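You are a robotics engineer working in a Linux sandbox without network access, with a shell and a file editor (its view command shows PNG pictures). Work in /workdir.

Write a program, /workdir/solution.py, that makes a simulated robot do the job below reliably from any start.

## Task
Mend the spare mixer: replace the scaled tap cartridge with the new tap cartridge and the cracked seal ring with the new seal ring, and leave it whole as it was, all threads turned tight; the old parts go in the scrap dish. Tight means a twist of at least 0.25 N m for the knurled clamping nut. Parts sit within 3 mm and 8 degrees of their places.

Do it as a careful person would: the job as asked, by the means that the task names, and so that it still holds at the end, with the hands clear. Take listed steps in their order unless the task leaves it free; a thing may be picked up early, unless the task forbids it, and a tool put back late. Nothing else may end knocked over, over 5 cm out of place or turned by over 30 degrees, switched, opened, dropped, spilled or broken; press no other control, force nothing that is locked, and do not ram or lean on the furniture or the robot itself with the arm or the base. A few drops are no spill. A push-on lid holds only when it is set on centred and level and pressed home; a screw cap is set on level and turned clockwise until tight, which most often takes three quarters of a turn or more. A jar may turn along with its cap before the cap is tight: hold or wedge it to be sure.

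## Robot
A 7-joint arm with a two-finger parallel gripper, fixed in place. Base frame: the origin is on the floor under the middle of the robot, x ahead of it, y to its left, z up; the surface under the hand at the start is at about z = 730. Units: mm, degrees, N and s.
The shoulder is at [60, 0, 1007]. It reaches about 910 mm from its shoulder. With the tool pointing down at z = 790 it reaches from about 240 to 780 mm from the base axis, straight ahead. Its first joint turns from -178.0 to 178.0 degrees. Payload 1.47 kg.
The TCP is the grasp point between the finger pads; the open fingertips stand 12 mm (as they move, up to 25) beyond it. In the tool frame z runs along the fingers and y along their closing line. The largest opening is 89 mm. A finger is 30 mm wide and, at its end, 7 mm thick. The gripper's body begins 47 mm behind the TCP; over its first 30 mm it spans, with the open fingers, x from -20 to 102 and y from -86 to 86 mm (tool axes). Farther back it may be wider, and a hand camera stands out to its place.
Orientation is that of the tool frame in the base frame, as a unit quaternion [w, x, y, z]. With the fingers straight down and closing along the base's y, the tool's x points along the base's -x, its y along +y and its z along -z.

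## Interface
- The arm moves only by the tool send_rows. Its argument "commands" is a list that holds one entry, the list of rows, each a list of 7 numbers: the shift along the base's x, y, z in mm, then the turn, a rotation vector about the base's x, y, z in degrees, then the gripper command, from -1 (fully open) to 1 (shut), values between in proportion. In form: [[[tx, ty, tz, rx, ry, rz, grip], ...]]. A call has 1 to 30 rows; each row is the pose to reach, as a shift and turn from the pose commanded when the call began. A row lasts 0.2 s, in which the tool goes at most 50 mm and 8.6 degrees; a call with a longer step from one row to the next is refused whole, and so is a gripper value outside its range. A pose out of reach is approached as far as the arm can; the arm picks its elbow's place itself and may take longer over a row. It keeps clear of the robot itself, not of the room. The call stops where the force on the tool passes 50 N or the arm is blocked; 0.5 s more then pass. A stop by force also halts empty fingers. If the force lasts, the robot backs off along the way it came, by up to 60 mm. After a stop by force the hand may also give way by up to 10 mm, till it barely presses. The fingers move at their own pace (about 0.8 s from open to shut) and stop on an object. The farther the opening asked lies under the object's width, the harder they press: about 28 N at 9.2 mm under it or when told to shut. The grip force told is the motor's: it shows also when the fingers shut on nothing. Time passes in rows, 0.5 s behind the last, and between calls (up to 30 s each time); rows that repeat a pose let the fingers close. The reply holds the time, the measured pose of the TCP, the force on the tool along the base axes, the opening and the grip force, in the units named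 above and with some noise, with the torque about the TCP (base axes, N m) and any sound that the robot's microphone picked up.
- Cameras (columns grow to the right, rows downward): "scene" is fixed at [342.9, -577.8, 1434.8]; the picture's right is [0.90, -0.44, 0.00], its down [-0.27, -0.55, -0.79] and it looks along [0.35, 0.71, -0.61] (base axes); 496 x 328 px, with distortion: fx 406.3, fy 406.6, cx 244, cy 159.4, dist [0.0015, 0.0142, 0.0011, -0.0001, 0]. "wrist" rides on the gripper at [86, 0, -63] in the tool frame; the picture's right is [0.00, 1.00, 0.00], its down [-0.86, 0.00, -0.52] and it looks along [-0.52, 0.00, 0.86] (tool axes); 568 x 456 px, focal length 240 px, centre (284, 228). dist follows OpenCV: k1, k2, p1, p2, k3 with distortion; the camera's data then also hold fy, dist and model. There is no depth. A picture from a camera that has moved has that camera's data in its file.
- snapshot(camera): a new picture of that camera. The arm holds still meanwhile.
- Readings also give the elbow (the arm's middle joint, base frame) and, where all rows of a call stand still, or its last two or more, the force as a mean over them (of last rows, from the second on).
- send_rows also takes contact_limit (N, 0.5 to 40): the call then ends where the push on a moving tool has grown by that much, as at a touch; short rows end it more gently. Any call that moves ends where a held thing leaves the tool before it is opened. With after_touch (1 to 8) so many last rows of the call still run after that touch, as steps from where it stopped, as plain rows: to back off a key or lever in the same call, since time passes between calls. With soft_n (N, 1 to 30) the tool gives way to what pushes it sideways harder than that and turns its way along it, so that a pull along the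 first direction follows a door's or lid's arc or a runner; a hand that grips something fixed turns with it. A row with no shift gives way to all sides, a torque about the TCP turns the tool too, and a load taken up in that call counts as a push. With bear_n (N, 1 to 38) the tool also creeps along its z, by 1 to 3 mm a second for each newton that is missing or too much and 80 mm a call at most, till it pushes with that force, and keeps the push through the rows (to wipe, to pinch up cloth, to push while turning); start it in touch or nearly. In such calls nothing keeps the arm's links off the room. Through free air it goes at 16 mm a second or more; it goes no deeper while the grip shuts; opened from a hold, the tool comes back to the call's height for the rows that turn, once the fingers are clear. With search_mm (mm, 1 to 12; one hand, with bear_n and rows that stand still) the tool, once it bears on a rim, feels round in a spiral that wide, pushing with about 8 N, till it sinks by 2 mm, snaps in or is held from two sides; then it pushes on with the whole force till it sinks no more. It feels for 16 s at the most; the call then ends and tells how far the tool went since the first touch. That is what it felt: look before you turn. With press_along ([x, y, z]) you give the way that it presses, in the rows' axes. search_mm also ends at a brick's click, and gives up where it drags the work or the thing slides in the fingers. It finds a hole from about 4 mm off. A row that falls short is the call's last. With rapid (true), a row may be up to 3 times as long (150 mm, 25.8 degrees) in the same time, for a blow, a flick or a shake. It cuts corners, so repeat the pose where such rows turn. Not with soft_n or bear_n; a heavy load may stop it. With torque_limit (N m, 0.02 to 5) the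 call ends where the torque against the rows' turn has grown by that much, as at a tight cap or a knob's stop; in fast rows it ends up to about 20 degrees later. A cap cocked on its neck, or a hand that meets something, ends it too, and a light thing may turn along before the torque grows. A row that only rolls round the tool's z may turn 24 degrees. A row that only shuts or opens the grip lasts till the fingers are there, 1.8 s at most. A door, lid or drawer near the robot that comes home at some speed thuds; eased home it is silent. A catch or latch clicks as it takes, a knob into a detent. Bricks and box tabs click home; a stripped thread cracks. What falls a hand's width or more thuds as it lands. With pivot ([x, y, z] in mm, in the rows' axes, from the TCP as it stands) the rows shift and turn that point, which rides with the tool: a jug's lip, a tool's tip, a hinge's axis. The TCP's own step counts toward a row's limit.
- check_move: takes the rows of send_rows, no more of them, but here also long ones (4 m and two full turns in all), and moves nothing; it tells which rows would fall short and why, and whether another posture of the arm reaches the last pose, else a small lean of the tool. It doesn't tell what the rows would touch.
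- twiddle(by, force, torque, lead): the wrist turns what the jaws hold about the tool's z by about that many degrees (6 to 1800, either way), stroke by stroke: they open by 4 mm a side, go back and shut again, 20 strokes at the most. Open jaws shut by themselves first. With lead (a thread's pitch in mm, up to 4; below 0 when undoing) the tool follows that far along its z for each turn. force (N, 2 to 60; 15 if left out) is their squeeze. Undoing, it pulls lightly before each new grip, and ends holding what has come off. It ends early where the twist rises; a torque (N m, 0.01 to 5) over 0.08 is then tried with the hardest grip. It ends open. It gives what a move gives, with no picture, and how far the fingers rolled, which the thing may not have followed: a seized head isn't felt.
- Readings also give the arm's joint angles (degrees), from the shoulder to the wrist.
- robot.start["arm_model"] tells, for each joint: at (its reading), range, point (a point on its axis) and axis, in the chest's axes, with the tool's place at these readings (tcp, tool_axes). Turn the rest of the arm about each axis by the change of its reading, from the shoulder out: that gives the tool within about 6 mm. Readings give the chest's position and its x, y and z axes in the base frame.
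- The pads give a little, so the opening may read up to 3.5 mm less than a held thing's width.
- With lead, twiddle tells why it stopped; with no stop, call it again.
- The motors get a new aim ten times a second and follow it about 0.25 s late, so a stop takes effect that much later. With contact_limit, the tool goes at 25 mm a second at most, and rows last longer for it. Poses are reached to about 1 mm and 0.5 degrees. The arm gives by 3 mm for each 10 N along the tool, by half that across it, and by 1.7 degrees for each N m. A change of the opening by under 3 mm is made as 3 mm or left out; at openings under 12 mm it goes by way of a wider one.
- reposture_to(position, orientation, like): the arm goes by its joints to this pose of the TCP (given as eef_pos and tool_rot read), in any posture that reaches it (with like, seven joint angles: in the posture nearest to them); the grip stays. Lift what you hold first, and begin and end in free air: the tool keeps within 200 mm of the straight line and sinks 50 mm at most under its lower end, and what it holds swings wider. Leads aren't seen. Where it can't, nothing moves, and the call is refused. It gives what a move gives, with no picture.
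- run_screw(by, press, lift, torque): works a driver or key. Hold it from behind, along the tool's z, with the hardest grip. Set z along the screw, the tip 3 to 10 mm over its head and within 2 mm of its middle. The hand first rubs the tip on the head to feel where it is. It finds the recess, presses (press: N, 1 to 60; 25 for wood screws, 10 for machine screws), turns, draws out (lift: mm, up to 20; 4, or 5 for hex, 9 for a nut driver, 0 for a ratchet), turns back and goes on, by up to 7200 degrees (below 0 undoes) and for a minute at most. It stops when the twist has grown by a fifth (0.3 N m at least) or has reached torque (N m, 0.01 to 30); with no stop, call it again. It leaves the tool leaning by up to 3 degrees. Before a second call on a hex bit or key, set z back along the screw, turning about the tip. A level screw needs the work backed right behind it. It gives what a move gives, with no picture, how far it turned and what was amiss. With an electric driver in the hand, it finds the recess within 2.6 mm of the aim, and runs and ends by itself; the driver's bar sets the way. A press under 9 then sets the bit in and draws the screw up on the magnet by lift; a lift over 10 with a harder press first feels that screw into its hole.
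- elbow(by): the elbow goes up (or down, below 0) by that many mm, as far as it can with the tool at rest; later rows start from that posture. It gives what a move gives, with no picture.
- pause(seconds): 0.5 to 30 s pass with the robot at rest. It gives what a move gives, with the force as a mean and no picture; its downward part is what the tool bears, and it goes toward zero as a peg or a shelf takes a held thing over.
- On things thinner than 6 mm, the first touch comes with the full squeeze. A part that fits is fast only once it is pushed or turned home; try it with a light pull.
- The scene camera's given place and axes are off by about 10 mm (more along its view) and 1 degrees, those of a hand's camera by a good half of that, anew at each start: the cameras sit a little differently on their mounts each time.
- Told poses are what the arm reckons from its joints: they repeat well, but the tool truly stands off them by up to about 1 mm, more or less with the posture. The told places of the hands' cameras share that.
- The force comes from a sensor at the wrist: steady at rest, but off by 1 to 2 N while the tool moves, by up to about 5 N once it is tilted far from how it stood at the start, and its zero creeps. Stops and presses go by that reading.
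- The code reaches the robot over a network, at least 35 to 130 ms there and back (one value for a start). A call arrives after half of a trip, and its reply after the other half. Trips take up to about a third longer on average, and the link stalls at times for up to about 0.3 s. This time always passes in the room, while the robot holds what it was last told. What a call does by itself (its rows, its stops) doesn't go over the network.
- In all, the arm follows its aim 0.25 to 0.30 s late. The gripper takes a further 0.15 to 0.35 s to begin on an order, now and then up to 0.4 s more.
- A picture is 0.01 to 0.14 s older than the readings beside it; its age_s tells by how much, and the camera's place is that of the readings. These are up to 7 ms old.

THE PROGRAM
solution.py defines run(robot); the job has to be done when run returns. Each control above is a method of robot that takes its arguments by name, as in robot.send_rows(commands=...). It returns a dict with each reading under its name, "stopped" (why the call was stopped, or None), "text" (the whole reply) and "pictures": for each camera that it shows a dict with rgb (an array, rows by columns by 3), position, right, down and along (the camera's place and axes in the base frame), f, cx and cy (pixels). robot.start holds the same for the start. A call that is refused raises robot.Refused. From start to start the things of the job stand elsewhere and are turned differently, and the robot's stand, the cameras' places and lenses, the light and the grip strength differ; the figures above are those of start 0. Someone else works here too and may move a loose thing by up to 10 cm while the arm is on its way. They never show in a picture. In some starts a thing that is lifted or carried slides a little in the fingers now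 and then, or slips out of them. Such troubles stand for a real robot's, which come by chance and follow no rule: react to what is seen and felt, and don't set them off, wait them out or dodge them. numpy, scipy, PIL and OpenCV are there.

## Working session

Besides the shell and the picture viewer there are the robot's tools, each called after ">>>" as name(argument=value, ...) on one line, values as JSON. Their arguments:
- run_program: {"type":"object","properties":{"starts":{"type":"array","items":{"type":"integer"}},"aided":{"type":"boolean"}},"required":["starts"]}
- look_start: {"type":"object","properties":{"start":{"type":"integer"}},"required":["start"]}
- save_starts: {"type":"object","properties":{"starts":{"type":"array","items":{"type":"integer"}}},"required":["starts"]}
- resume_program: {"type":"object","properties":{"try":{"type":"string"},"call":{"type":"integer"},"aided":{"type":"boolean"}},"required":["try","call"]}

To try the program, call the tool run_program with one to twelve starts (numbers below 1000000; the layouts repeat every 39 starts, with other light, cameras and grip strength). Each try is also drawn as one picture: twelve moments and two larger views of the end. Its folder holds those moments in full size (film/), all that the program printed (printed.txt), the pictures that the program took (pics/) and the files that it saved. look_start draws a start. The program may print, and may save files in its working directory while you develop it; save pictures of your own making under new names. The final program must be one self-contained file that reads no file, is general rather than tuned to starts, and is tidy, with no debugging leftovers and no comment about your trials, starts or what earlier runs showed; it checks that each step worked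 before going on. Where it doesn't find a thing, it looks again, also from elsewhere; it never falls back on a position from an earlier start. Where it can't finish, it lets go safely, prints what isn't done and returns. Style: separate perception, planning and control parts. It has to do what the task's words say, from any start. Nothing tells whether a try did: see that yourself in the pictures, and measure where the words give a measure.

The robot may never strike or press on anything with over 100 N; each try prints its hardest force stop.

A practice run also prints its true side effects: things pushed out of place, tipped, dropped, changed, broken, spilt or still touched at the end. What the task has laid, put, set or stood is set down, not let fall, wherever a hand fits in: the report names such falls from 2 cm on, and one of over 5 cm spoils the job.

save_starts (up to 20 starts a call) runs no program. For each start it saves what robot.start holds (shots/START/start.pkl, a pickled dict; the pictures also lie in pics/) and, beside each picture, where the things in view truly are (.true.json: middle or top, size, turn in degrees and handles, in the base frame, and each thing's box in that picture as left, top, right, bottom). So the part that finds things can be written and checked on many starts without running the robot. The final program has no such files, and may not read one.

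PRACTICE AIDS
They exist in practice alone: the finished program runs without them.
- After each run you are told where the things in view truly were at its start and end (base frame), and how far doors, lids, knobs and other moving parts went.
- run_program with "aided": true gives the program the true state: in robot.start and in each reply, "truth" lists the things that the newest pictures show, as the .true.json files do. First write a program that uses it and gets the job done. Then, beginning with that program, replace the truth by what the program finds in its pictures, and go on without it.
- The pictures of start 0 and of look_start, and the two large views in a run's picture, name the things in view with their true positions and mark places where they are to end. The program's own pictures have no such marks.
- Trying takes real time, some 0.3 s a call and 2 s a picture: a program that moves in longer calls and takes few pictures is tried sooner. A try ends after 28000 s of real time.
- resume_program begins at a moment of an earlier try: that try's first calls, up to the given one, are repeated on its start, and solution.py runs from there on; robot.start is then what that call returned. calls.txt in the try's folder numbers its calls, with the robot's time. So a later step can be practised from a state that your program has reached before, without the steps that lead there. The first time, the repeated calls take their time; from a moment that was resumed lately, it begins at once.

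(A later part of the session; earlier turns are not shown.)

View /workdir/tmp/m_scene_0.png

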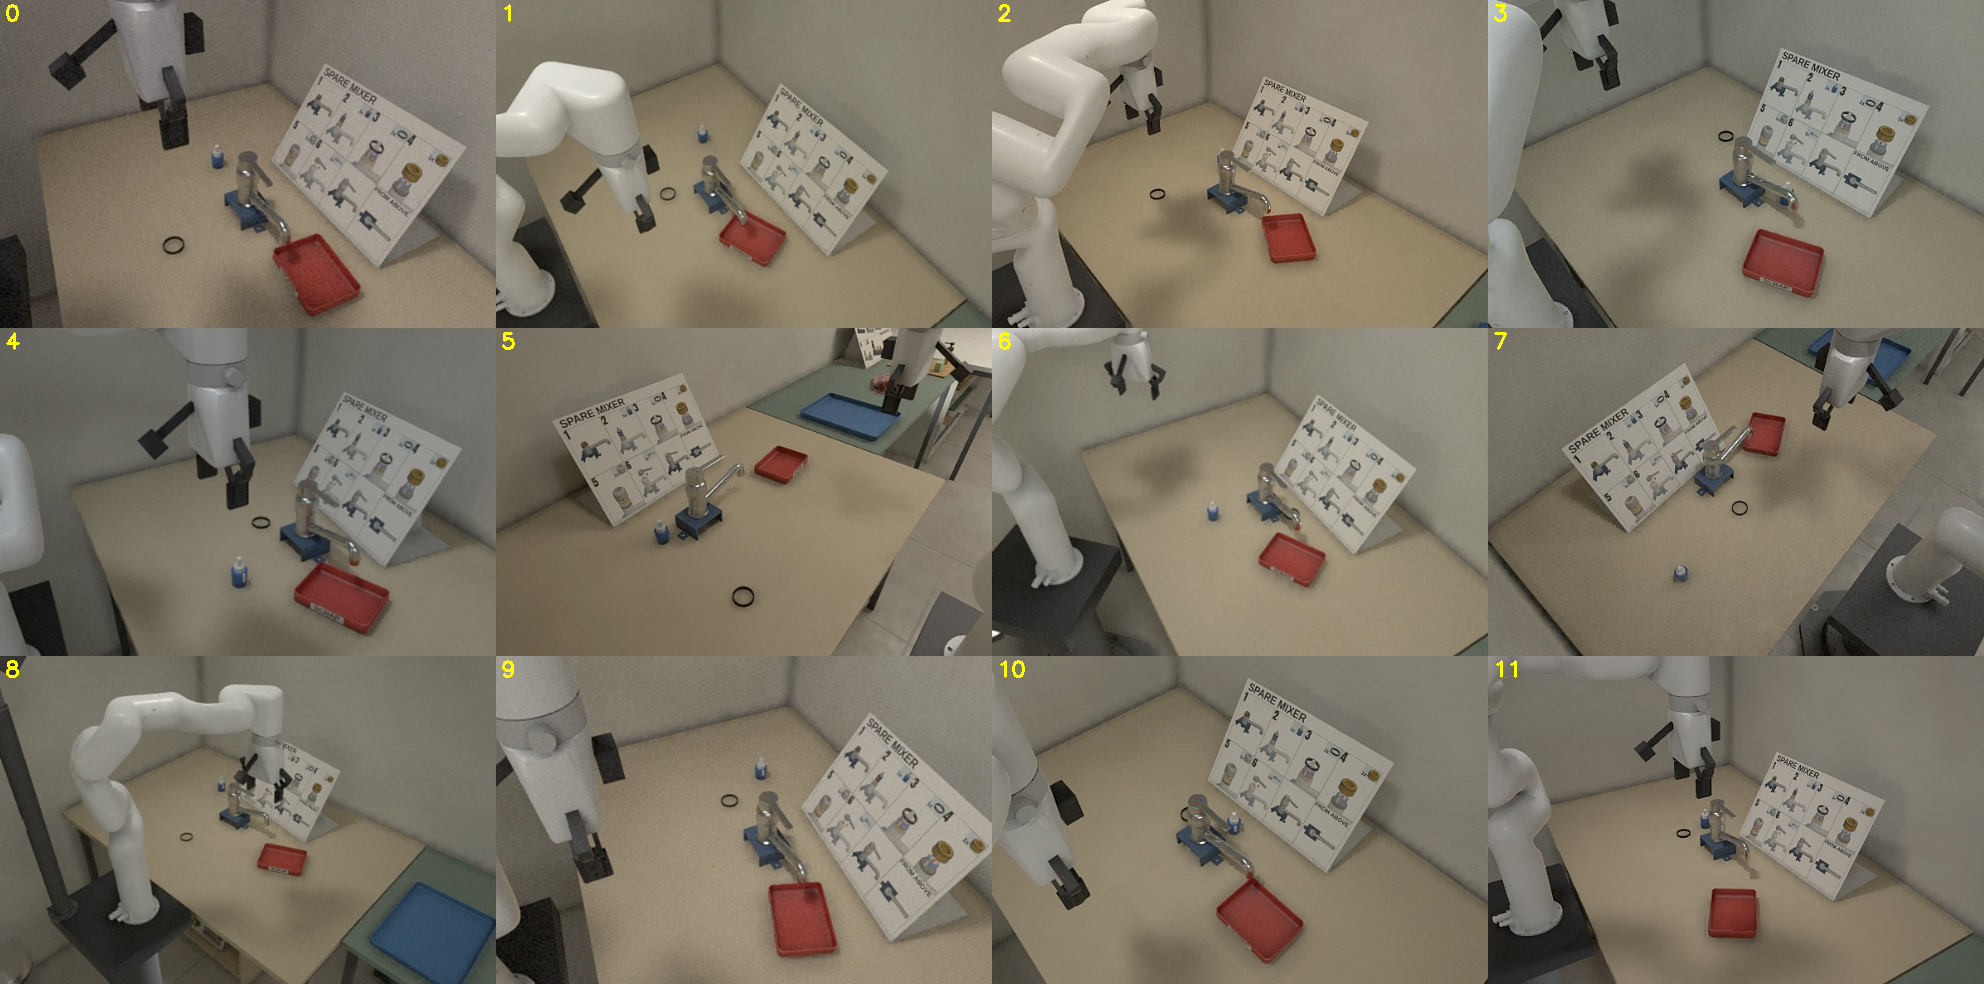

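View /workdir/tmp/m_wrist_0.png

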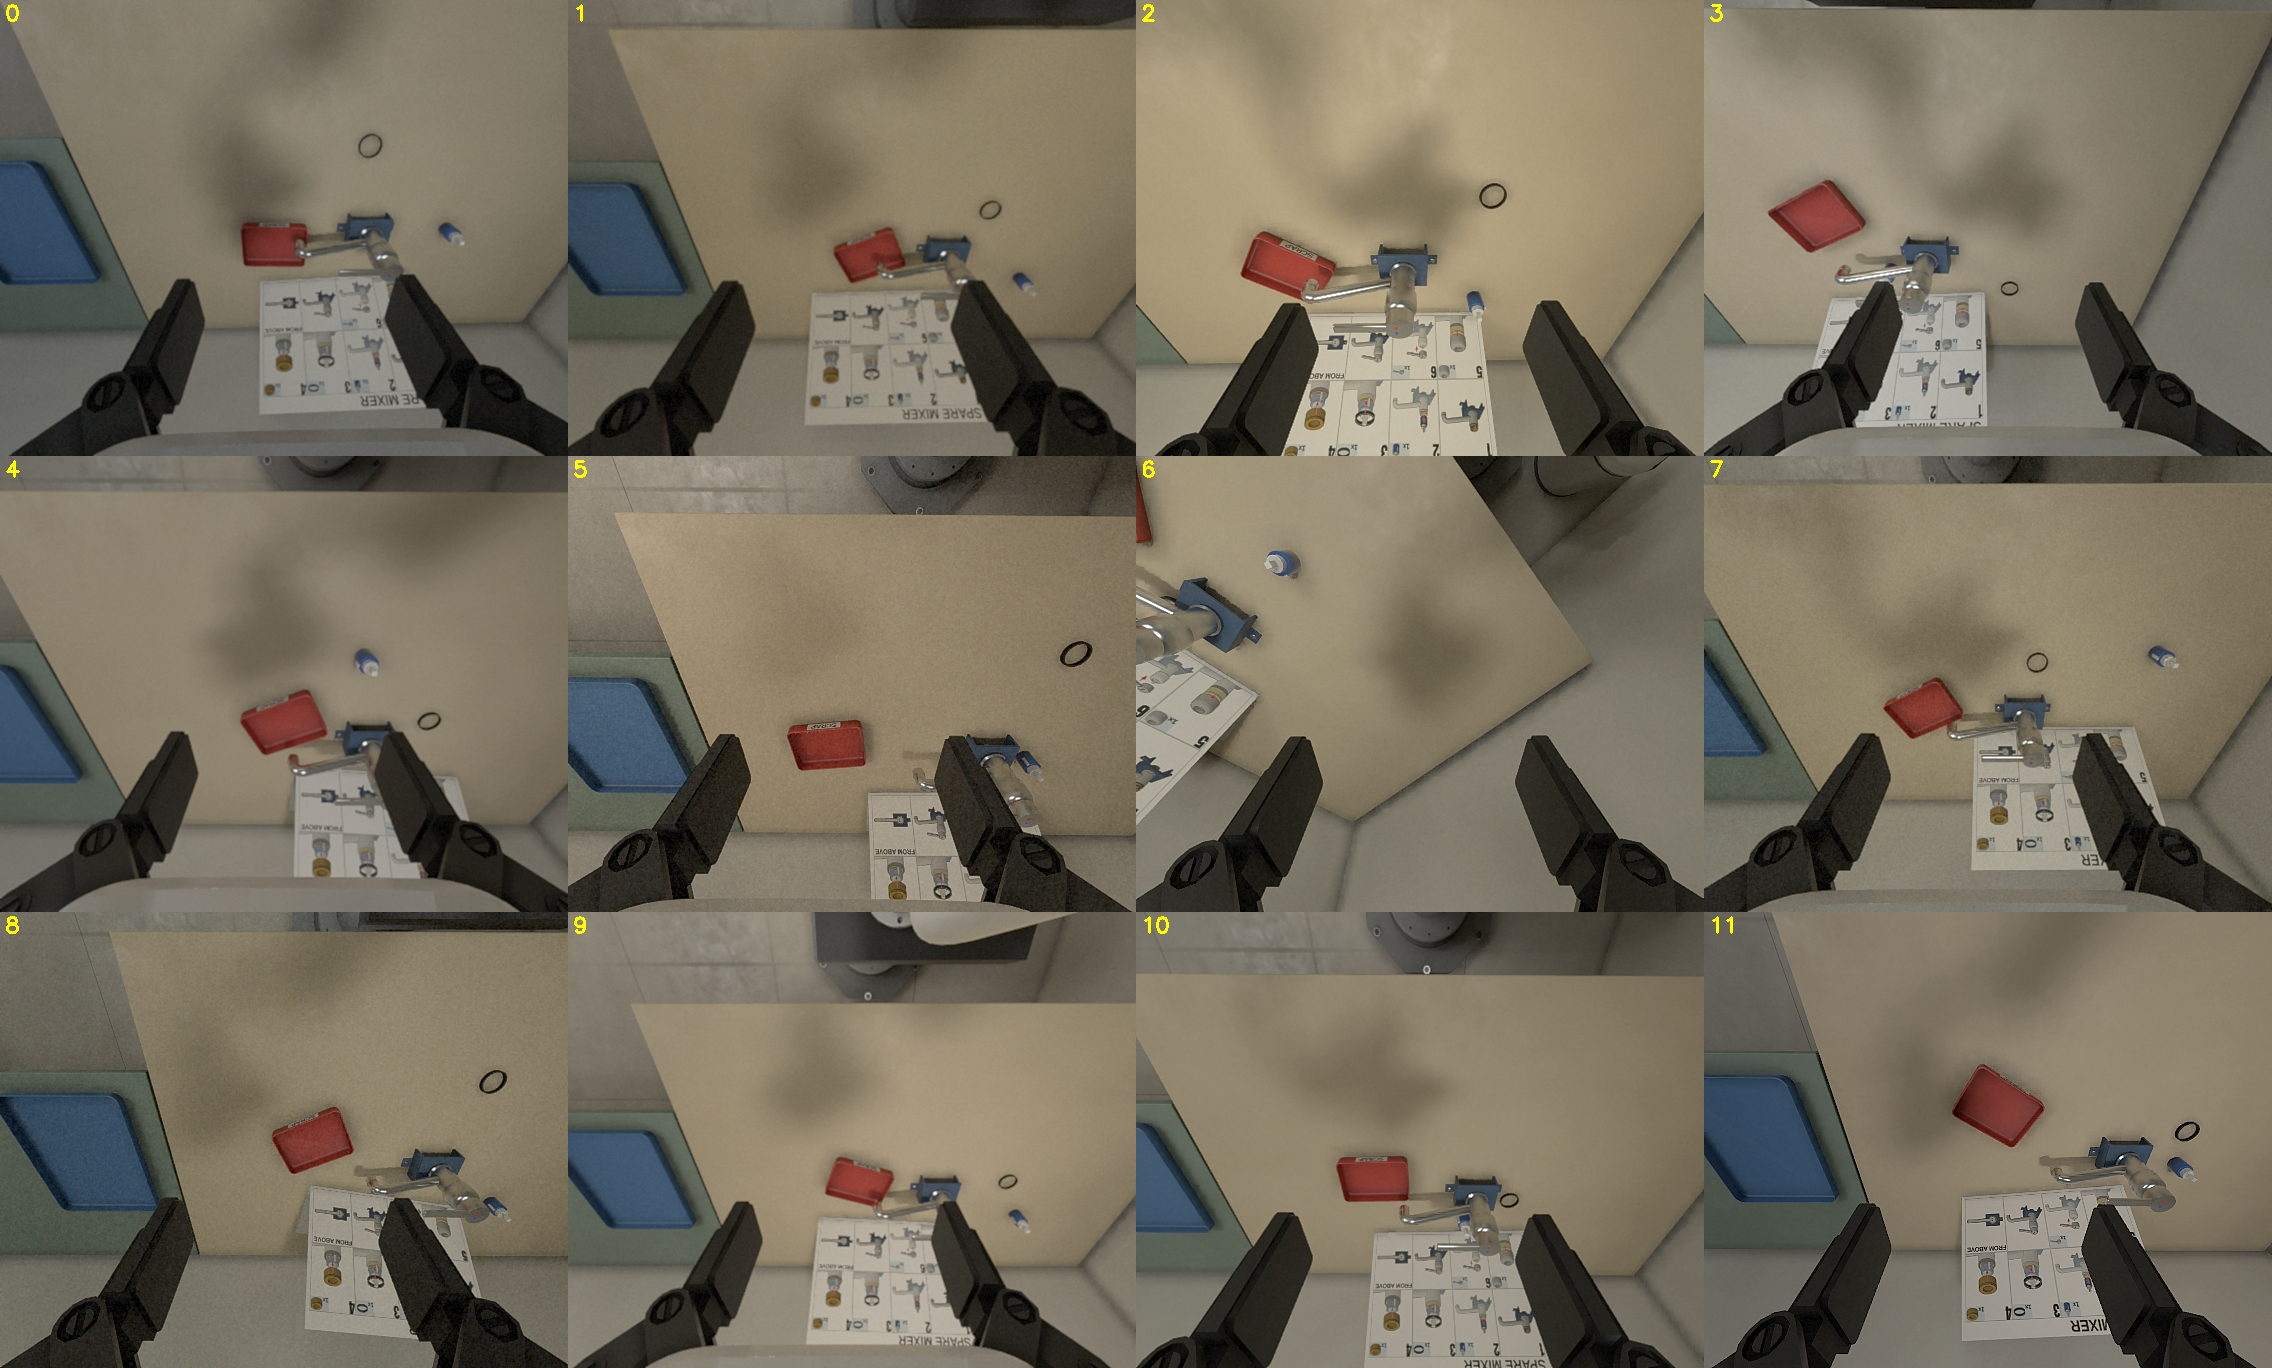

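```bash
cd /workdir; cat > tmp/cams.py <<'E'
import pickle, numpy as np, json
from scipy.spatial.transform import Rotation as R
np.set_printoptions(precision=3,suppress=True,linewidth=200)
for i in range(39):
    s=pickle.load(open(f'shots/{i}/start.pkl','rb'))
    q=s['tool_rot']; Rm=R.from_quat([q[1],q[2],q[3],q[0]]).as_matrix()
    w=s['pictures']['wrist']
    t={}
    for cam in ['scene','wrist']:
        for th in json.load(open(f'shots/{i}/pics/000_{cam}.true.json'))['things']: t[th['name']]=th
    print(i,np.round(Rm.T@(w['position']-s['eef_pos']),1),Rm.T@w['along'],Rm.T@w['right'],w['f'],w['cx'],w['cy'],w['rgb'].shape,w.get('dist'),s['pictures']['scene']['rgb'].shape,s['pictures']['scene']['f'],[v['size'] for v in t.values()], s['width'])
E
python3 tmp/cams.py
```

```text
0 [ 86.9   0.1 -63.3] [-0.519 -0.001  0.855] [-0.     1.     0.001] 240.0 284.0 228.0 (456, 568, 3) None (328, 496, 3) 406.3 [[35.0, 37.0, 68.0], [47.0, 47.0, 8.0], [53.0, 53.0, 41.0], [122.0, 44.0, 26.0], [154.0, 114.0]] 88.8
1 [ 86.7  -0.1 -63.4] [-0.516  0.001  0.856] [ 0.     1.    -0.001] 240.0 284.0 228.0 (456, 568, 3) None (328, 496, 3) 446.4 [[35.0, 37.0, 68.0], [47.0, 47.0, 8.0], [53.0, 53.0, 41.0], [122.0, 44.0, 26.0], [154.0, 114.0]] 88.9
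2 [ 85.9  -0.8 -63. ] [-0.517  0.001  0.856] [ 0.     1.    -0.001] 240.0 284.0 228.0 (456, 568, 3) None (328, 496, 3) 446.4 [[35.0, 37.0, 68.0], [47.0, 47.0, 8.0], [53.0, 53.0, 41.0], [122.0, 44.0, 26.0], [154.0, 114.0]] 88.8
3 [ 86.3  -1.  -63.1] [-0.516  0.     0.856] [0.001 1.    0.   ] 240.0 284.0 228.0 (456, 568, 3) None (328, 496, 3) 392.9 [[35.0, 37.0, 68.0], [47.0, 47.0, 8.0], [53.0, 53.0, 41.0], [122.0, 44.0, 26.0], [154.0, 114.0]] 88.8
4 [ 86.    0.9 -63.7] [-0.518  0.001  0.856] [-0.     1.    -0.001] 240.0 284.0 228.0 (456, 568, 3) None (328, 496, 3) 446.4 [[35.0, 37.0, 68.0], [47.0, 47.0, 8.0], [53.0, 53.0, 41.0], [122.0, 44.0, 26.0], [160.0, 120.0, 28.0]] 88.8
5 [ 86.7  -0.5 -63.1] [-0.518 -0.001  0.855] [0.    1.    0.001] 240.0 284.0 228.0 (456, 568, 3) None (328, 496, 3) 342.4 [[35.0, 37.0, 68.0], [47.0, 47.0, 8.0], [53.0, 53.0, 41.0], [122.0, 44.0, 26.0], [154.0, 114.0]] 88.9
6 [ 86.6  -0.3 -63. ] [-0.518  0.001  0.855] [ 0.001  1.    -0.001] 240.0 284.0 228.0 (456, 568, 3) None (328, 496, 3) 446.4 [[35.0, 37.0, 68.0], [47.0, 47.0, 8.0], [53.0, 53.0, 41.0], [122.0, 44.0, 26.0], [154.0, 114.0]] 88.8
7 [ 86.8  -0.3 -63.1] [-0.516 -0.     0.857] [-0.001  1.    -0.   ] 240.0 284.0 228.0 (456, 568, 3) None (328, 496, 3) 362.7 [[35.0, 37.0, 68.0], [47.0, 47.0, 8.0], [53.0, 53.0, 41.0], [122.0, 44.0, 26.0], [154.0, 114.0]] 89.0
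8 [ 86.6   0.  -63.1] [-0.519 -0.001  0.855] [0.001 1.    0.001] 240.0 284.0 228.0 (456, 568, 3) None (328, 496, 3) 446.4 [[35.0, 37.0, 68.0], [47.0, 47.0, 8.0], [53.0, 53.0, 41.0], [122.0, 44.0, 26.0], [154.0, 114.0]] 88.8
9 [ 86.2  -0.6 -62.9] [-0.516  0.001  0.857] [ 0.     1.    -0.001] 240.0 284.0 228.0 (456, 568, 3) None (328, 496, 3) 412.0 [[35.0, 37.0, 68.0], [47.0, 47.0, 8.0], [53.0, 53.0, 41.0], [122.0, 44.0, 26.0], [154.0, 114.0]] 88.9
10 [ 86.6   0.2 -63.2] [-0.519  0.001  0.855] [ 0.001  1.    -0.   ] 240.0 284.0 228.0 (456, 568, 3) None (328, 496, 3) 421.0 [[35.0, 37.0, 68.0], [47.0, 47.0, 8.0], [53.0, 53.0, 41.0], [122.0, 44.0, 26.0], [154.0, 114.0]] 88.8
11 [ 86.9   0.1 -63.4] [-0.517 -0.002  0.856] [-0.002  1.     0.001] 240.0 284.0 228.0 (456, 568, 3) None (328, 496, 3) 446.4 [[35.0, 37.0, 68.0], [47.0, 47.0, 8.0], [53.0, 53.0, 41.0], [122.0, 44.0, 26.0], [160.0, 120.0, 28.0]] 88.9
12 [ 86.4   0.7 -63.3] [-0.517  0.001  0.856] [ 0.002  1.    -0.   ] 240.0 284.0 228.0 (456, 568, 3) None (328, 496, 3) 446.4 [[35.0, 37.0, 68.0], [47.0, 47.0, 8.0], [53.0, 53.0, 41.0], [122.0, 44.0, 26.0], [154.0, 114.0]] 88.8
13 [ 85.8   0.3 -63.5] [-0.517  0.     0.856] [-0.  1. -0.] 240.0 284.0 228.0 (456, 568, 3) None (328, 496, 3) 377.3 [[35.0, 37.0, 68.0], [47.0, 47.0, 8.0], [53.0, 53.0, 41.0], [122.0, 44.0, 26.0], [154.0, 114.0]] 88.8
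14 [ 86.5  -0.5 -63.3] [-0.517  0.001  0.856] [ 0.     1.    -0.001] 240.0 284.0 228.0 (456, 568, 3) None (328, 496, 3) 446.4 [[35.0, 37.0, 68.0], [47.0, 47.0, 8.0], [53.0, 53.0, 41.0], [122.0, 44.0, 26.0], [154.0, 114.0]] 88.8
15 [ 85.6   0.7 -63.1] [-0.517  0.     0.856] [-0.  1. -0.] 240.0 284.0 228.0 (456, 568, 3) None (328, 496, 3) 446.4 [[35.0, 37.0, 68.0], [47.0, 47.0, 8.0], [53.0, 53.0, 41.0], [122.0, 44.0, 26.0], [154.0, 114.0]] 88.7
16 [ 86.   -0.7 -63. ] [-0.516 -0.002  0.856] [-0.003  1.     0.   ] 240.0 284.0 228.0 (456, 568, 3) None (328, 496, 3) 446.4 [[35.0, 37.0, 68.0], [47.0, 47.0, 8.0], [53.0, 53.0, 41.0], [122.0, 44.0, 26.0], [154.0, 114.0]] 88.8
17 [ 86.5   0.3 -63.4] [-0.518 -0.002  0.855] [0.    1.    0.002] 240.0 284.0 228.0 (456, 568, 3) None (328, 496, 3) 446.4 [[35.0, 37.0, 68.0], [47.0, 47.0, 8.0], [53.0, 53.0, 41.0], [122.0, 44.0, 26.0], [154.0, 114.0]] 88.8
18 [ 86.8  -0.1 -63.4] [-0.517 -0.     0.856] [-0.001  1.    -0.   ] 240.0 284.0 228.0 (456, 568, 3) None (328, 496, 3) 400.5 [[35.0, 37.0, 68.0], [47.0, 47.0, 8.0], [53.0, 53.0, 41.0], [122.0, 44.0, 26.0], [154.0, 114.0]] 88.8
19 [ 86.    0.6 -63.3] [-0.517 -0.002  0.856] [-0.001  1.     0.002] 240.0 284.0 228.0 (456, 568, 3) None (328, 496, 3) 377.8 [[35.0, 37.0, 68.0], [47.0, 47.0, 8.0], [53.0, 53.0, 41.0], [122.0, 44.0, 26.0], [154.0, 114.0]] 88.7
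20 [ 85.9   1.  -63.2] [-0.516 -0.003  0.857] [-0.     1.     0.003] 240.0 284.0 228.0 (456, 568, 3) None (328, 496, 3) 446.4 [[35.0, 37.0, 68.0], [47.0, 47.0, 8.0], [53.0, 53.0, 41.0], [122.0, 44.0, 26.0], [154.0, 114.0]] 88.8
21 [ 86.2   0.5 -63.3] [-0.517  0.     0.856] [0.001 1.    0.   ] 240.0 284.0 228.0 (456, 568, 3) None (328, 496, 3) 446.4 [[35.0, 37.0, 68.0], [47.0, 47.0, 8.0], [53.0, 53.0, 41.0], [122.0, 44.0, 26.0], [154.0, 114.0]] 88.8
22 [ 86.3  -0.6 -63. ] [-0.517  0.     0.856] [0. 1. 0.] 240.0 284.0 228.0 (456, 568, 3) None (328, 496, 3) 413.0 [[35.0, 37.0, 68.0], [47.0, 47.0, 8.0], [53.0, 53.0, 41.0], [122.0, 44.0, 26.0], [154.0, 114.0]] 88.8
23 [ 85.9  -0.9 -63.3] [-0.518 -0.001  0.855] [-0.     1.     0.001] 240.0 284.0 228.0 (456, 568, 3) None (328, 496, 3) 446.4 [[35.0, 37.0, 68.0], [47.0, 47.0, 8.0], [53.0, 53.0, 41.0], [122.0, 44.0, 26.0], [154.0, 114.0]] 88.8
24 [ 86.2  -0.6 -63.3] [-0.519 -0.     0.855] [0.003 1.    0.002] 240.0 284.0 228.0 (456, 568, 3) None (328, 496, 3) 446.4 [[35.0, 37.0, 68.0], [47.0, 47.0, 8.0], [53.0, 53.0, 41.0], [122.0, 44.0, 26.0], [154.0, 114.0]] 88.8
25 [ 85.8  -0.8 -63. ] [-0.517  0.001  0.856] [ 0.001  1.    -0.001] 240.0 284.0 228.0 (456, 568, 3) None (328, 496, 3) 378.3 [[35.0, 37.0, 68.0], [47.0, 47.0, 8.0], [53.0, 53.0, 41.0], [122.0, 44.0, 26.0], [160.0, 120.0, 28.0]] 88.8
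26 [ 85.6   0.4 -63.2] [-0.518 -0.     0.856] [0.    1.    0.001] 240.0 284.0 228.0 (456, 568, 3) None (328, 496, 3) 396.1 [[35.0, 37.0, 68.0], [47.0, 47.0, 8.0], [53.0, 53.0, 41.0], [122.0, 44.0, 26.0], [154.0, 114.0]] 88.8
27 [ 85.7  -0.5 -63.1] [-0.516 -0.001  0.856] [-0.001  1.     0.001] 240.0 284.0 228.0 (456, 568, 3) None (328, 496, 3) 395.7 [[35.0, 37.0, 68.0], [47.0, 47.0, 8.0], [53.0, 53.0, 41.0], [122.0, 44.0, 26.0], [154.0, 114.0]] 88.8
28 [ 86.1   0.4 -63.2] [-0.518 -0.002  0.855] [-0.002  1.     0.001] 240.0 284.0 228.0 (456, 568, 3) None (328, 496, 3) 378.7 [[35.0, 37.0, 68.0], [47.0, 47.0, 8.0], [53.0, 53.0, 41.0], [122.0, 44.0, 26.0], [154.0, 114.0]] 88.8
29 [ 85.4   0.2 -63.1] [-0.517  0.001  0.856] [-0.     1.    -0.001] 240.0 284.0 228.0 (456, 568, 3) None (328, 496, 3) 407.7 [[35.0, 37.0, 68.0], [47.0, 47.0, 8.0], [53.0, 53.0, 41.0], [122.0, 44.0, 26.0], [154.0, 114.0]] 88.8
30 [ 85.6  -0.  -63.2] [-0.517 -0.001  0.856] [-0.001  1.     0.   ] 240.0 284.0 228.0 (456, 568, 3) None (328, 496, 3) 446.4 [[35.0, 37.0, 68.0], [47.0, 47.0, 8.0], [53.0, 53.0, 41.0], [122.0, 44.0, 26.0], [154.0, 114.0]] 88.7
31 [ 86.9  -0.4 -63.6] [-0.517  0.002  0.856] [ 0.001  1.    -0.001] 240.0 284.0 228.0 (456, 568, 3) None (328, 496, 3) 429.0 [[35.0, 37.0, 68.0], [47.0, 47.0, 8.0], [53.0, 53.0, 41.0], [122.0, 44.0, 26.0], [154.0, 114.0]] 88.8
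32 [ 85.7  -0.1 -63.1] [-0.518  0.     0.856] [0.002 1.    0.001] 240.0 284.0 228.0 (456, 568, 3) None (328, 496, 3) 366.6 [[35.0, 37.0, 68.0], [47.0, 47.0, 8.0], [53.0, 53.0, 41.0], [122.0, 44.0, 26.0], [154.0, 114.0]] 88.8
33 [ 86.6  -0.3 -63.1] [-0.516 -0.003  0.857] [-0.002  1.     0.002] 240.0 284.0 228.0 (456, 568, 3) None (328, 496, 3) 446.4 [[35.0, 37.0, 68.0], [47.0, 47.0, 8.0], [53.0, 53.0, 41.0], [122.0, 44.0, 26.0], [160.0, 120.0, 28.0]] 88.8
34 [ 86.6  -0.7 -63.1] [-0.517  0.001  0.856] [ 0.     1.    -0.001] 240.0 284.0 228.0 (456, 568, 3) None (328, 496, 3) 420.0 [[35.0, 37.0, 68.0], [47.0, 47.0, 8.0], [53.0, 53.0, 41.0], [122.0, 44.0, 26.0], [154.0, 114.0]] 88.7
35 [ 86.3   0.6 -63.5] [-0.518  0.002  0.855] [-0.001  1.    -0.002] 240.0 284.0 228.0 (456, 568, 3) None (328, 496, 3) 371.9 [[35.0, 37.0, 68.0], [47.0, 47.0, 8.0], [53.0, 53.0, 41.0], [122.0, 44.0, 26.0], [154.0, 114.0]] 88.9
36 [ 85.6  -0.2 -63.2] [-0.517  0.002  0.856] [ 0.001  1.    -0.001] 240.0 284.0 228.0 (456, 568, 3) None (328, 496, 3) 446.4 [[35.0, 37.0, 68.0], [47.0, 47.0, 8.0], [53.0, 53.0, 41.0], [122.0, 44.0, 26.0], [154.0, 114.0]] 88.7
37 [ 86.5  -0.9 -63.3] [-0.517  0.001  0.856] [ 0.001  1.    -0.   ] 240.0 284.0 228.0 (456, 568, 3) None (328, 496, 3) 409.2 [[35.0, 37.0, 68.0], [47.0, 47.0, 8.0], [53.0, 53.0, 41.0], [122.0, 44.0, 26.0], [160.0, 120.0, 28.0]] 88.8
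38 [ 86.3  -0.3 -63.1] [-0.518 -0.002  0.855] [-0.001  1.     0.001] 240.0 284.0 228.0 (456, 568, 3) None (328, 496, 3) 407.9 [[35.0, 37.0, 68.0], [47.0, 47.0, 8.0], [53.0, 53.0, 41.0], [122.0, 44.0, 26.0], [154.0, 114.0]] 88.8
```

```bash
cd /workdir; mkdir -p dev; cat > dev/base.py <<'E'
import numpy as np, cv2, pickle
from scipy.spatial.transform import Rotation as Rot
np.set_printoptions(precision=2,suppress=True,linewidth=200)
DOWN=np.diag([-1.,1.,-1.])
def rz(d): return Rot.from_euler('z',d,degrees=True).as_matrix()
def ry(d): return Rot.from_euler('y',d,degrees=True).as_matrix()
def rx(d): return Rot.from_euler('x',d,degrees=True).as_matrix()
def qmat(q): return Rot.from_quat([q[1],q[2],q[3],q[0]]).as_matrix()
def yawof(R):
    M=R@DOWN.T
    return np.degrees(np.arctan2(M[1,0],M[0,0]))
class A:
    def __init__(s,robot,grip=-1):
        s.r=robot; s.last=robot.start; s.grip=grip; s.n=0; s.log=[]
        s.truth={}
        s.upd(robot.start)
    def upd(s,r,tag=None):
        s.last=r
        s.p=np.array(r['eef_pos'],float); s.R=qmat(r['tool_rot'])
        for t in r.get('truth',[]) or []:
            s.truth[t['name']]=t
        if tag is not None:
            print(f"[{tag}] t={r['time_s']} p={s.p} yaw={yawof(s.R):.1f} F={r['contact_force']} T={r['wrist_torque']} w={r['width']} g={r['gripper_force']} stop={r['stopped']}")
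            extra=[l for l in r['text'].split('\n') if not l.split(':')[0] in ('time_s','eef_pos','tool_rot','contact_force','wrist_torque','width','gripper_force','elbow','chest position','chest axes','joint angles')]
            if extra: print('    ',' | '.join(extra)[:600])
        return r
    def rows(s,rows,tag=None,**k):
        return s.upd(s.r.send_rows(commands=[[list(map(float,x)) for x in rows]],**k),tag)
    def go(s,p=None,R=None,grip=None,step=40,astep=7.5,tag='go',hold=1,**k):
        p=s.p if p is None else np.array(p,float); R=s.R if R is None else R
        if grip is not None: s.grip=grip
        while True:
            d=p-s.p; w=Rot.from_matrix(R@s.R.T).as_rotvec(degrees=True)
            n=int(max(1,np.ceil(np.linalg.norm(d)/step),np.ceil(np.linalg.norm(w)/astep)))
            m=min(n,30-hold)
            rows=[[*(d*(i+1)/n),*(w*(i+1)/n),s.grip] for i in range(m)]
            if m==n: rows+=[rows[-1]]*hold
            r=s.rows(rows,tag,**k)
            if m==n or r['stopped']: return r
    def width(s,w,n=3,tag='grip'):
        s.grip=float(np.clip(1-2*w/89,-1,1))
        return s.rows([[0,0,0,0,0,0,s.grip]]*n,tag)
    def snap(s,name,cam='wrist'):
        r=s.upd(s.r.snapshot(camera=cam))
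        d=dict(r['pictures'][cam]); d['p']=s.p; d['R']=s.R; d['width']=r['width']; d['truth']=r.get('truth')
        pickle.dump(d,open(f'{name}.pkl','wb'))
        cv2.imwrite(f'{name}.png',d['rgb'][:,:,::-1])
        return d
    def look(s,target,dist,yaw=0,pitch=0,**k):
        # pitch: camera axis from straight down, toward heading yaw
        R=rz(yaw)@ry(-(pitch-31.1))@DOWN
        ax=R@np.array([-0.517,0,0.856])
        cam=np.array(target)-ax*dist
        return s.go(cam-R@np.array([86,0,-63]),R,**k)
E
cat > dev/e1.py <<'E'
def run(robot):
    a=A(robot)
    print(robot.start.keys())
    T=a.truth
    m=np.array(T['dome cover']['centre']); c=np.array(T['new tap cartridge']['centre']); g=np.array(T['new seal ring']['centre'])
    a.look([900,0,860],330,0,50); print(a.last['text'], a.last['pictures'].keys()); a.snap('card0')
    a.look([900,60,920],210,0,45); a.snap('card1')
    a.look([900,-80,920],210,0,45); a.snap('card2')
    a.go(a.p+[-100,0,50])
    a.look(m,200,0,31.1); a.snap('m0')
    a.look(m-[0,0,30],220,0,65); a.snap('m1')
    a.go(a.p+[0,0,100])
    a.look(m,230,0,0); a.snap('m2')
    a.go([*(c[:2]),950],DOWN)
    a.look(c,160,0,31.1); a.snap('c0')
    a.look(c,180,0,60); a.snap('c1')
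    a.look(c,180,60,60); a.snap('c2')
    a.look(c,180,0,5); a.snap('c3')
    a.go(a.p+[0,0,150],DOWN)
    a.go([*(g[:2]),950],DOWN)
    a.look(g,150,0,31.1); a.snap('g0')
    a.go(a.p+[0,0,150],DOWN)
E
cat dev/base.py dev/e1.py > solution.py
```

```text
(no output)
```

>>> run_program(starts=[0], aided=true)

```text
start 0: the program crashed; ended at 3 s after 2 calls; force stops 0; side effects: none; picture: runs/004_start0/film.png
truly, at the start (base frame, mm): new tap cartridge middle [674.0, 258.0, 764.0], turned 98.0 degrees; new seal ring middle [471.0, 36.0, 734.0], turned 53.0 degrees; dome cover middle [665.0, 58.0, 854.0], turned -90.0 degrees; tap handle middle [665.0, 19.0, 889.0], turned -90.0 degrees; scrap dish top [706.0, -168.0, 734.0], turned -92.0 degrees
truly, at the end (base frame, mm): new tap cartridge middle [674.0, 258.0, 764.0], turned 98.0 degrees; new seal ring middle [471.0, 36.0, 734.0], turned 53.0 degrees; dome cover middle [665.0, 58.0, 854.0], turned -90.0 degrees; tap handle middle [665.0, 19.0, 889.0], turned -90.0 degrees; scrap dish top [706.0, -168.0, 734.0], turned -92.0 degrees; tap leaflet middle [921.0, 2.0, 863.0], turned -87.0 degrees; scrap dish middle [706.0, -168.0, 744.0], turned -92.0 degrees
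dict_keys(['stopped', 'text', 'time_s', 'eef_pos', 'tool_rot', 'contact_force', 'wrist_torque', 'width', 'gripper_force', 'joint angles', 'elbow', 'chest position', 'chest axes', 'truth', 'pictures', 'arm_model'])
[go] t=2.8 p=[ 748.1    0.1 1040.3] yaw=-0.0 F=[0.3, 0.1, -0.2] T=[-0.02, 0.03, 0.0] w=88.8 g=0.0 stop=None
     joints allow a turn about the tool's z of: [0.0, -360.0]
time_s: 2.8
eef_pos: [748.1, 0.1, 1040.3]
tool_rot: [0.165, 0.0, 0.986, 0.002]
contact_force: [0.3, 0.1, -0.2]
wrist_torque: [-0.02, 0.03, 0.0]
width: 88.8
gripper_force: 0.0
joint angles: [10.7, 29.0, -15.2, 72.9, 9.2, 60.1, 175.2]
elbow: [246.0, 21.0, 1239.0]
joints allow a turn about the tool's z of: [0.0, -360.0]
chest position: [0.0, -0.0, 1006.9]
chest axes: [[1.0, 0.0, 0.0], [0.0, 1.0, 0.0], [0.0, 0.0, 1.0]] dict_keys([])
Traceback (most recent call last):
  File "solution.py", line 60, in run
    a.look([900,0,860],330,0,50); print(a.last['text'], a.last['pictures'].keys()); a.snap('card0')
                                                                                    ~~~~~~^^^^^^^^^
  File "solution.py", line 44, in snap
    r=s.upd(s.r.snapshot(camera=cam))
  File "solution.py", line 19, in upd
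    s.p=np.array(r['eef_pos'],float); s.R=qmat(r['tool_rot'])
                 ~^^^^^^^^^^^
KeyError: 'eef_pos'
```

>>> run_program(starts=[0], aided=true)

```text
start 0: the program ran to its end; ended at 35 s after 28 calls; force stops 0; side effects: none; picture: runs/005_start0/film.png
truly, at the start (base frame, mm): new tap cartridge middle [674.0, 258.0, 764.0], turned 98.0 degrees; new seal ring middle [471.0, 36.0, 734.0], turned 53.0 degrees; dome cover middle [665.0, 58.0, 854.0], turned -90.0 degrees; tap handle middle [665.0, 19.0, 889.0], turned -90.0 degrees; scrap dish top [706.0, -168.0, 734.0], turned -92.0 degrees
truly, at the end (base frame, mm): new tap cartridge middle [674.0, 258.0, 764.0], turned 98.0 degrees; new seal ring middle [471.0, 36.0, 734.0], turned 53.0 degrees; dome cover middle [665.0, 58.0, 854.0], turned -90.0 degrees; tap handle middle [665.0, 19.0, 889.0], turned -90.0 degrees; scrap dish top [706.0, -168.0, 734.0], turned -92.0 degrees; scrap dish middle [706.0, -168.0, 744.0], turned -92.0 degrees
60.0]
[go] t=11.9 p=[ 571.6   57.8 1012.8] yaw=0.0 F=[-0.2, 0.1, -0.3] T=[-0.03, -0.05, 0.0] w=88.8 g=0.0 j7=156.1 stop=None
     joints allow a turn about the tool's z of: [30.0, -360.0]
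[go] t=14.2 p=[671.   57.2 992.4] yaw=0.0 F=[0.2, 0.0, -0.7] T=[0.0, 0.05, -0.01] w=88.8 g=0.1 j7=175.9 stop=None
     out of reach, approached as far as the arm can: row 7 (row 7: joint 7 at its end (1 is at the shoulder); short by 6.0 mm and 2.0 degrees) | joints allow a turn about the tool's z of: [0.0, -350.0]
[go] t=17.1 p=[672.9 233.1 954.6] yaw=0.3 F=[0.0, 0.0, -0.5] T=[-0.02, 0.01, -0.01] w=88.8 g=0.1 j7=175.3 stop=None
     out of reach, approached as far as the arm can: row 6 (row 6: joint 7 at its end (1 is at the shoulder); short by 25.0 mm and 2.0 degrees) | joints allow a turn about the tool's z of: [0.0, -350.0]
[go] t=18.5 p=[677.1 258.7 837.7] yaw=0.0 F=[0.3, 0.1, -0.8] T=[0.0, 0.05, -0.01] w=88.8 g=0.0 j7=174.7 stop=None
     joints allow a turn about the tool's z of: [0.0, -350.0]
[go] t=21.0 p=[623.9 259.4 840.8] yaw=0.0 F=[0.4, -0.2, -0.1] T=[0.01, 0.05, 0.02] w=88.8 g=0.1 j7=164.4 stop=None
     joints allow a turn about the tool's z of: [10.0, -340.0]
[go] t=23.8 p=[648.5 213.8 840.7] yaw=60.0 F=[0.6, 0.4, -0.4] T=[-0.04, 0.06, 0.03] w=88.8 g=0.0 j7=89.5 stop=None
     joints allow a turn about the tool's z of: [90.0, -280.0]
[go] t=26.9 p=[688.4 245.2 845.1] yaw=19.6 F=[0.2, 0.0, -0.2] T=[-0.01, 0.05, 0.01] w=88.8 g=0.1 j7=168.5 stop=None
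     out of reach, approached as far as the arm can: row 8 (row 8: the arm is stretched; short by 3.0 mm and 3.0 degrees) | joints allow a turn about the tool's z of: [0.0, -350.0]
[go] t=29.0 p=[688.1 242.6 946. ] yaw=6.0 F=[0.0, 0.1, 0.0] T=[-0.02, 0.0, -0.01] w=88.8 g=0.0 j7=175.3 stop=None
     out of reach, approached as far as the arm can: row 3 (row 3: joint 7 at its end (1 is at the shoulder); short by 12.0 mm and 2.0 degrees) | joints allow a turn about the tool's z of: [0.0, -350.0]
[go] t=31.6 p=[470.7  36.2 950.4] yaw=0.1 F=[0.2, 0.3, -0.3] T=[-0.05, 0.03, 0.0] w=88.8 g=0.0 j7=131.3 stop=None
     joints allow a turn about the tool's z of: [40.0, -350.0]
[go] t=33.4 p=[479.9  36.5 798.8] yaw=0.1 F=[0.2, -0.2, -0.2] T=[0.02, 0.04, 0.0] w=88.8 g=0.0 j7=133.0 stop=None
     joints allow a turn about the tool's z of: [40.0, -310.0]
[go] t=35.1 p=[479.7  36.4 949.1] yaw=0.1 F=[0.0, 0.0, -0.6] T=[-0.01, 0.02, 0.0] w=88.8 g=0.1 j7=131.9 stop=None
     joints allow a turn about the tool's z of: [40.0, -350.0]
```

```bash
cd /workdir; ls runs/005_start0 runs/005_start0/*/; head -c 2500 runs/005_start0/printed.txt; cat > dev/mt.py <<'E'
import sys,cv2,numpy as np
# usage: mt.py out cols scale files...
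out,cols,sc=sys.argv[1],int(sys.argv[2]),float(sys.argv[3])
ims=[]
for f in sys.argv[4:]:
    crop=None
    if '@' in f: f,c=f.split('@'); crop=list(map(int,c.split(',')))
    im=cv2.imread(f)
    if crop: im=im[crop[1]:crop[3],crop[0]:crop[2]]
    im=np.clip((im/255.)**0.75*255*1.25,0,255).astype(np.uint8)
    im=cv2.resize(im,None,fx=sc,fy=sc,interpolation=cv2.INTER_CUBIC)
    cv2.putText(im,'/'.join(f.split('/')[-2:])[:-4],(5,16),0,0.5,(0,255,255),1)
    ims.append(im)
h=max(i.shape[0] for i in ims);w=max(i.shape[1] for i in ims)
ims=[cv2.copyMakeBorder(i,0,h-i.shape[0],0,w-i.shape[1],0) for i in ims]
while len(ims)%cols: ims.append(ims[0]*0)
cv2.imwrite(out,np.vstack([np.hstack(ims[r:r+cols]) for r in range(0,len(ims),cols)]))
E

```

```text
runs/005_start0:
c0.pkl
c0.png
c1.pkl
c1.png
c2.pkl
c2.png
c3.pkl
c3.png
calls.txt
card0.pkl
card0.png
card1.pkl
card1.png
card2.pkl
card2.png
film
film.png
g0.pkl
g0.png
m0.pkl
m0.png
m1.pkl
m1.png
m2.pkl
m2.png
pics
printed.txt
solution.py

runs/005_start0/film/:
00_0s.png
01_5s.png
02_5s.png
03_10s.png
04_17s.png
05_17s.png
06_24s.png
07_24s.png
08_29s.png
09_35s.png
10_35s.png
11_35s.png

runs/005_start0/pics/:
000_scene.json
000_scene.png
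000_wrist.json
000_wrist.png
002_wrist.json
002_wrist.png
004_wrist.json
004_wrist.png
007_wrist.json
007_wrist.png
010_wrist.json
010_wrist.png
013_wrist.json
013_wrist.png
016_wrist.json
016_wrist.png
020_wrist.json
020_wrist.png
022_wrist.json
022_wrist.png
025_wrist.json
025_wrist.png
027_wrist.json
027_wrist.png
032_wrist.json
032_wrist.png
dict_keys(['stopped', 'text', 'time_s', 'eef_pos', 'tool_rot', 'contact_force', 'wrist_torque', 'width', 'gripper_force', 'joint angles', 'elbow', 'chest position', 'chest axes', 'truth', 'pictures', 'arm_model'])
[go] t=2.8 p=[ 748.5    0.5 1040.1] yaw=-0.0 F=[0.3, -0.2, -0.4] T=[0.02, 0.02, 0.01] w=88.8 g=0.0 j7=175.4 stop=None
     joints allow a turn about the tool's z of: [0.0, -360.0]
time_s: 2.8
eef_pos: [748.5, 0.5, 1040.1]
tool_rot: [0.163, 0.0, 0.987, 0.001]
contact_force: [0.3, -0.2, -0.4]
wrist_torque: [0.02, 0.02, 0.01]
width: 88.8
gripper_force: 0.0
joint angles: [10.6, 29.2, -15.2, 72.5, 9.1, 60.4, 175.4]
elbow: [247.0, 21.0, 1238.0]
joints allow a turn about the tool's z of: [0.0, -360.0]
chest position: [0.0, -0.0, 1006.9]
chest axes: [[1.0, 0.0, 0.0], [0.0, 1.0, 0.0], [0.0, 0.0, 1.0]] dict_keys([])
dict_keys(['stopped', 'text', 'taken', 'truth', 'pictures']) taken
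[go] t=4.1 p=[ 803.3   32.2 1032.7] yaw=0.0 F=[0.4, -0.5, -1.1] T=[0.06, 0.01, 0.01] w=88.8 g=0.1 j7=176.5 stop=None
     out of reach, approached as far as the arm can: row 2 (row 2: joint 7 at its end (1 is at the shoulder); short by 15.0 mm and 1.0 degrees) | joints allow a turn about the tool's z of: [0.0, -350.0]
[go] t=5.0 p=[ 803.    32.  1032.6] yaw=0.0 F=[0.0, -0.2, -0.5] T=[0.02, -0.01, 0.01] w=88.8 g=0.0 j7=176.4 stop=None
     out of reach, approached as far as the arm can: row 1 (row 1: joint 7 at its end (1 is at the shoulder); short by 29.0 mm and 1.0 degrees) | joints allow a turn about the tool's z of: [0.0, -350.0]
[go] t=6.8 p=[ 702.9   32.  1082.7] yaw=-0.1 F=[-0.1, -0.1, -0.3] T=[0.0, -0.02, 0.01] w=88.8 g=0.1 j7=167.7 stop=None
     joints allow a turn about the tool's z of: [10.0, -360.0]
[go] t=8.5 p=[647.5  58.6 962.4] yaw=0.0 F=[0.1, 0.1, -0.1] T=[-0.02, 0.03, 0.01] w=88.8 g=0.0 j7=168.1 stop=None
     joints allow a turn about the tool's z of: [20.0, -360.0]
[go] t=10.4 p=[571.6  57.4 912.4] yaw=0.0 F=[0.1, -0.1, -0.3] T=[-0.01, -0.02, 0.01] w=88.8 g=0.0 j7=157.6 stop=None
     joints allow a turn about the tool's z of: [40.0, -360.0]
[go] t=11.9 p=[ 571.6   57.8 1012.8] yaw=0.0 F=[-0.2, 0.1, -0.3] T=[-0.03, -0.05, 0.0] w=88.8 g=0.0 j7=156.1 stop=None
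     joints allow a turn about the tool's z of: [30.0, -360.0]
[go] t=14.2 p=[671.   57.2 992.4] yaw=0.0 F=[0.2, 0.0, -0.7] T=[0.0, 0.05, -0.01] w=88.8 g=0.1 j7=175.9 stop=None
     out of reach, approached as far as the arm can: row 7 (row 7: joint 7 at its end (1 is at the shoulder); short by 6.0 mm and
```

```bash
cd /workdir; R=runs/005_start0; python3 dev/mt.py tmp/a.png 1 3 $R/card1.png;  python3 dev/mt.py tmp/b.png 3 1.2 $R/{m0,m1,m2,c0,c1,c2,c3,g0,card0}.png
```

```text
(no output)
```

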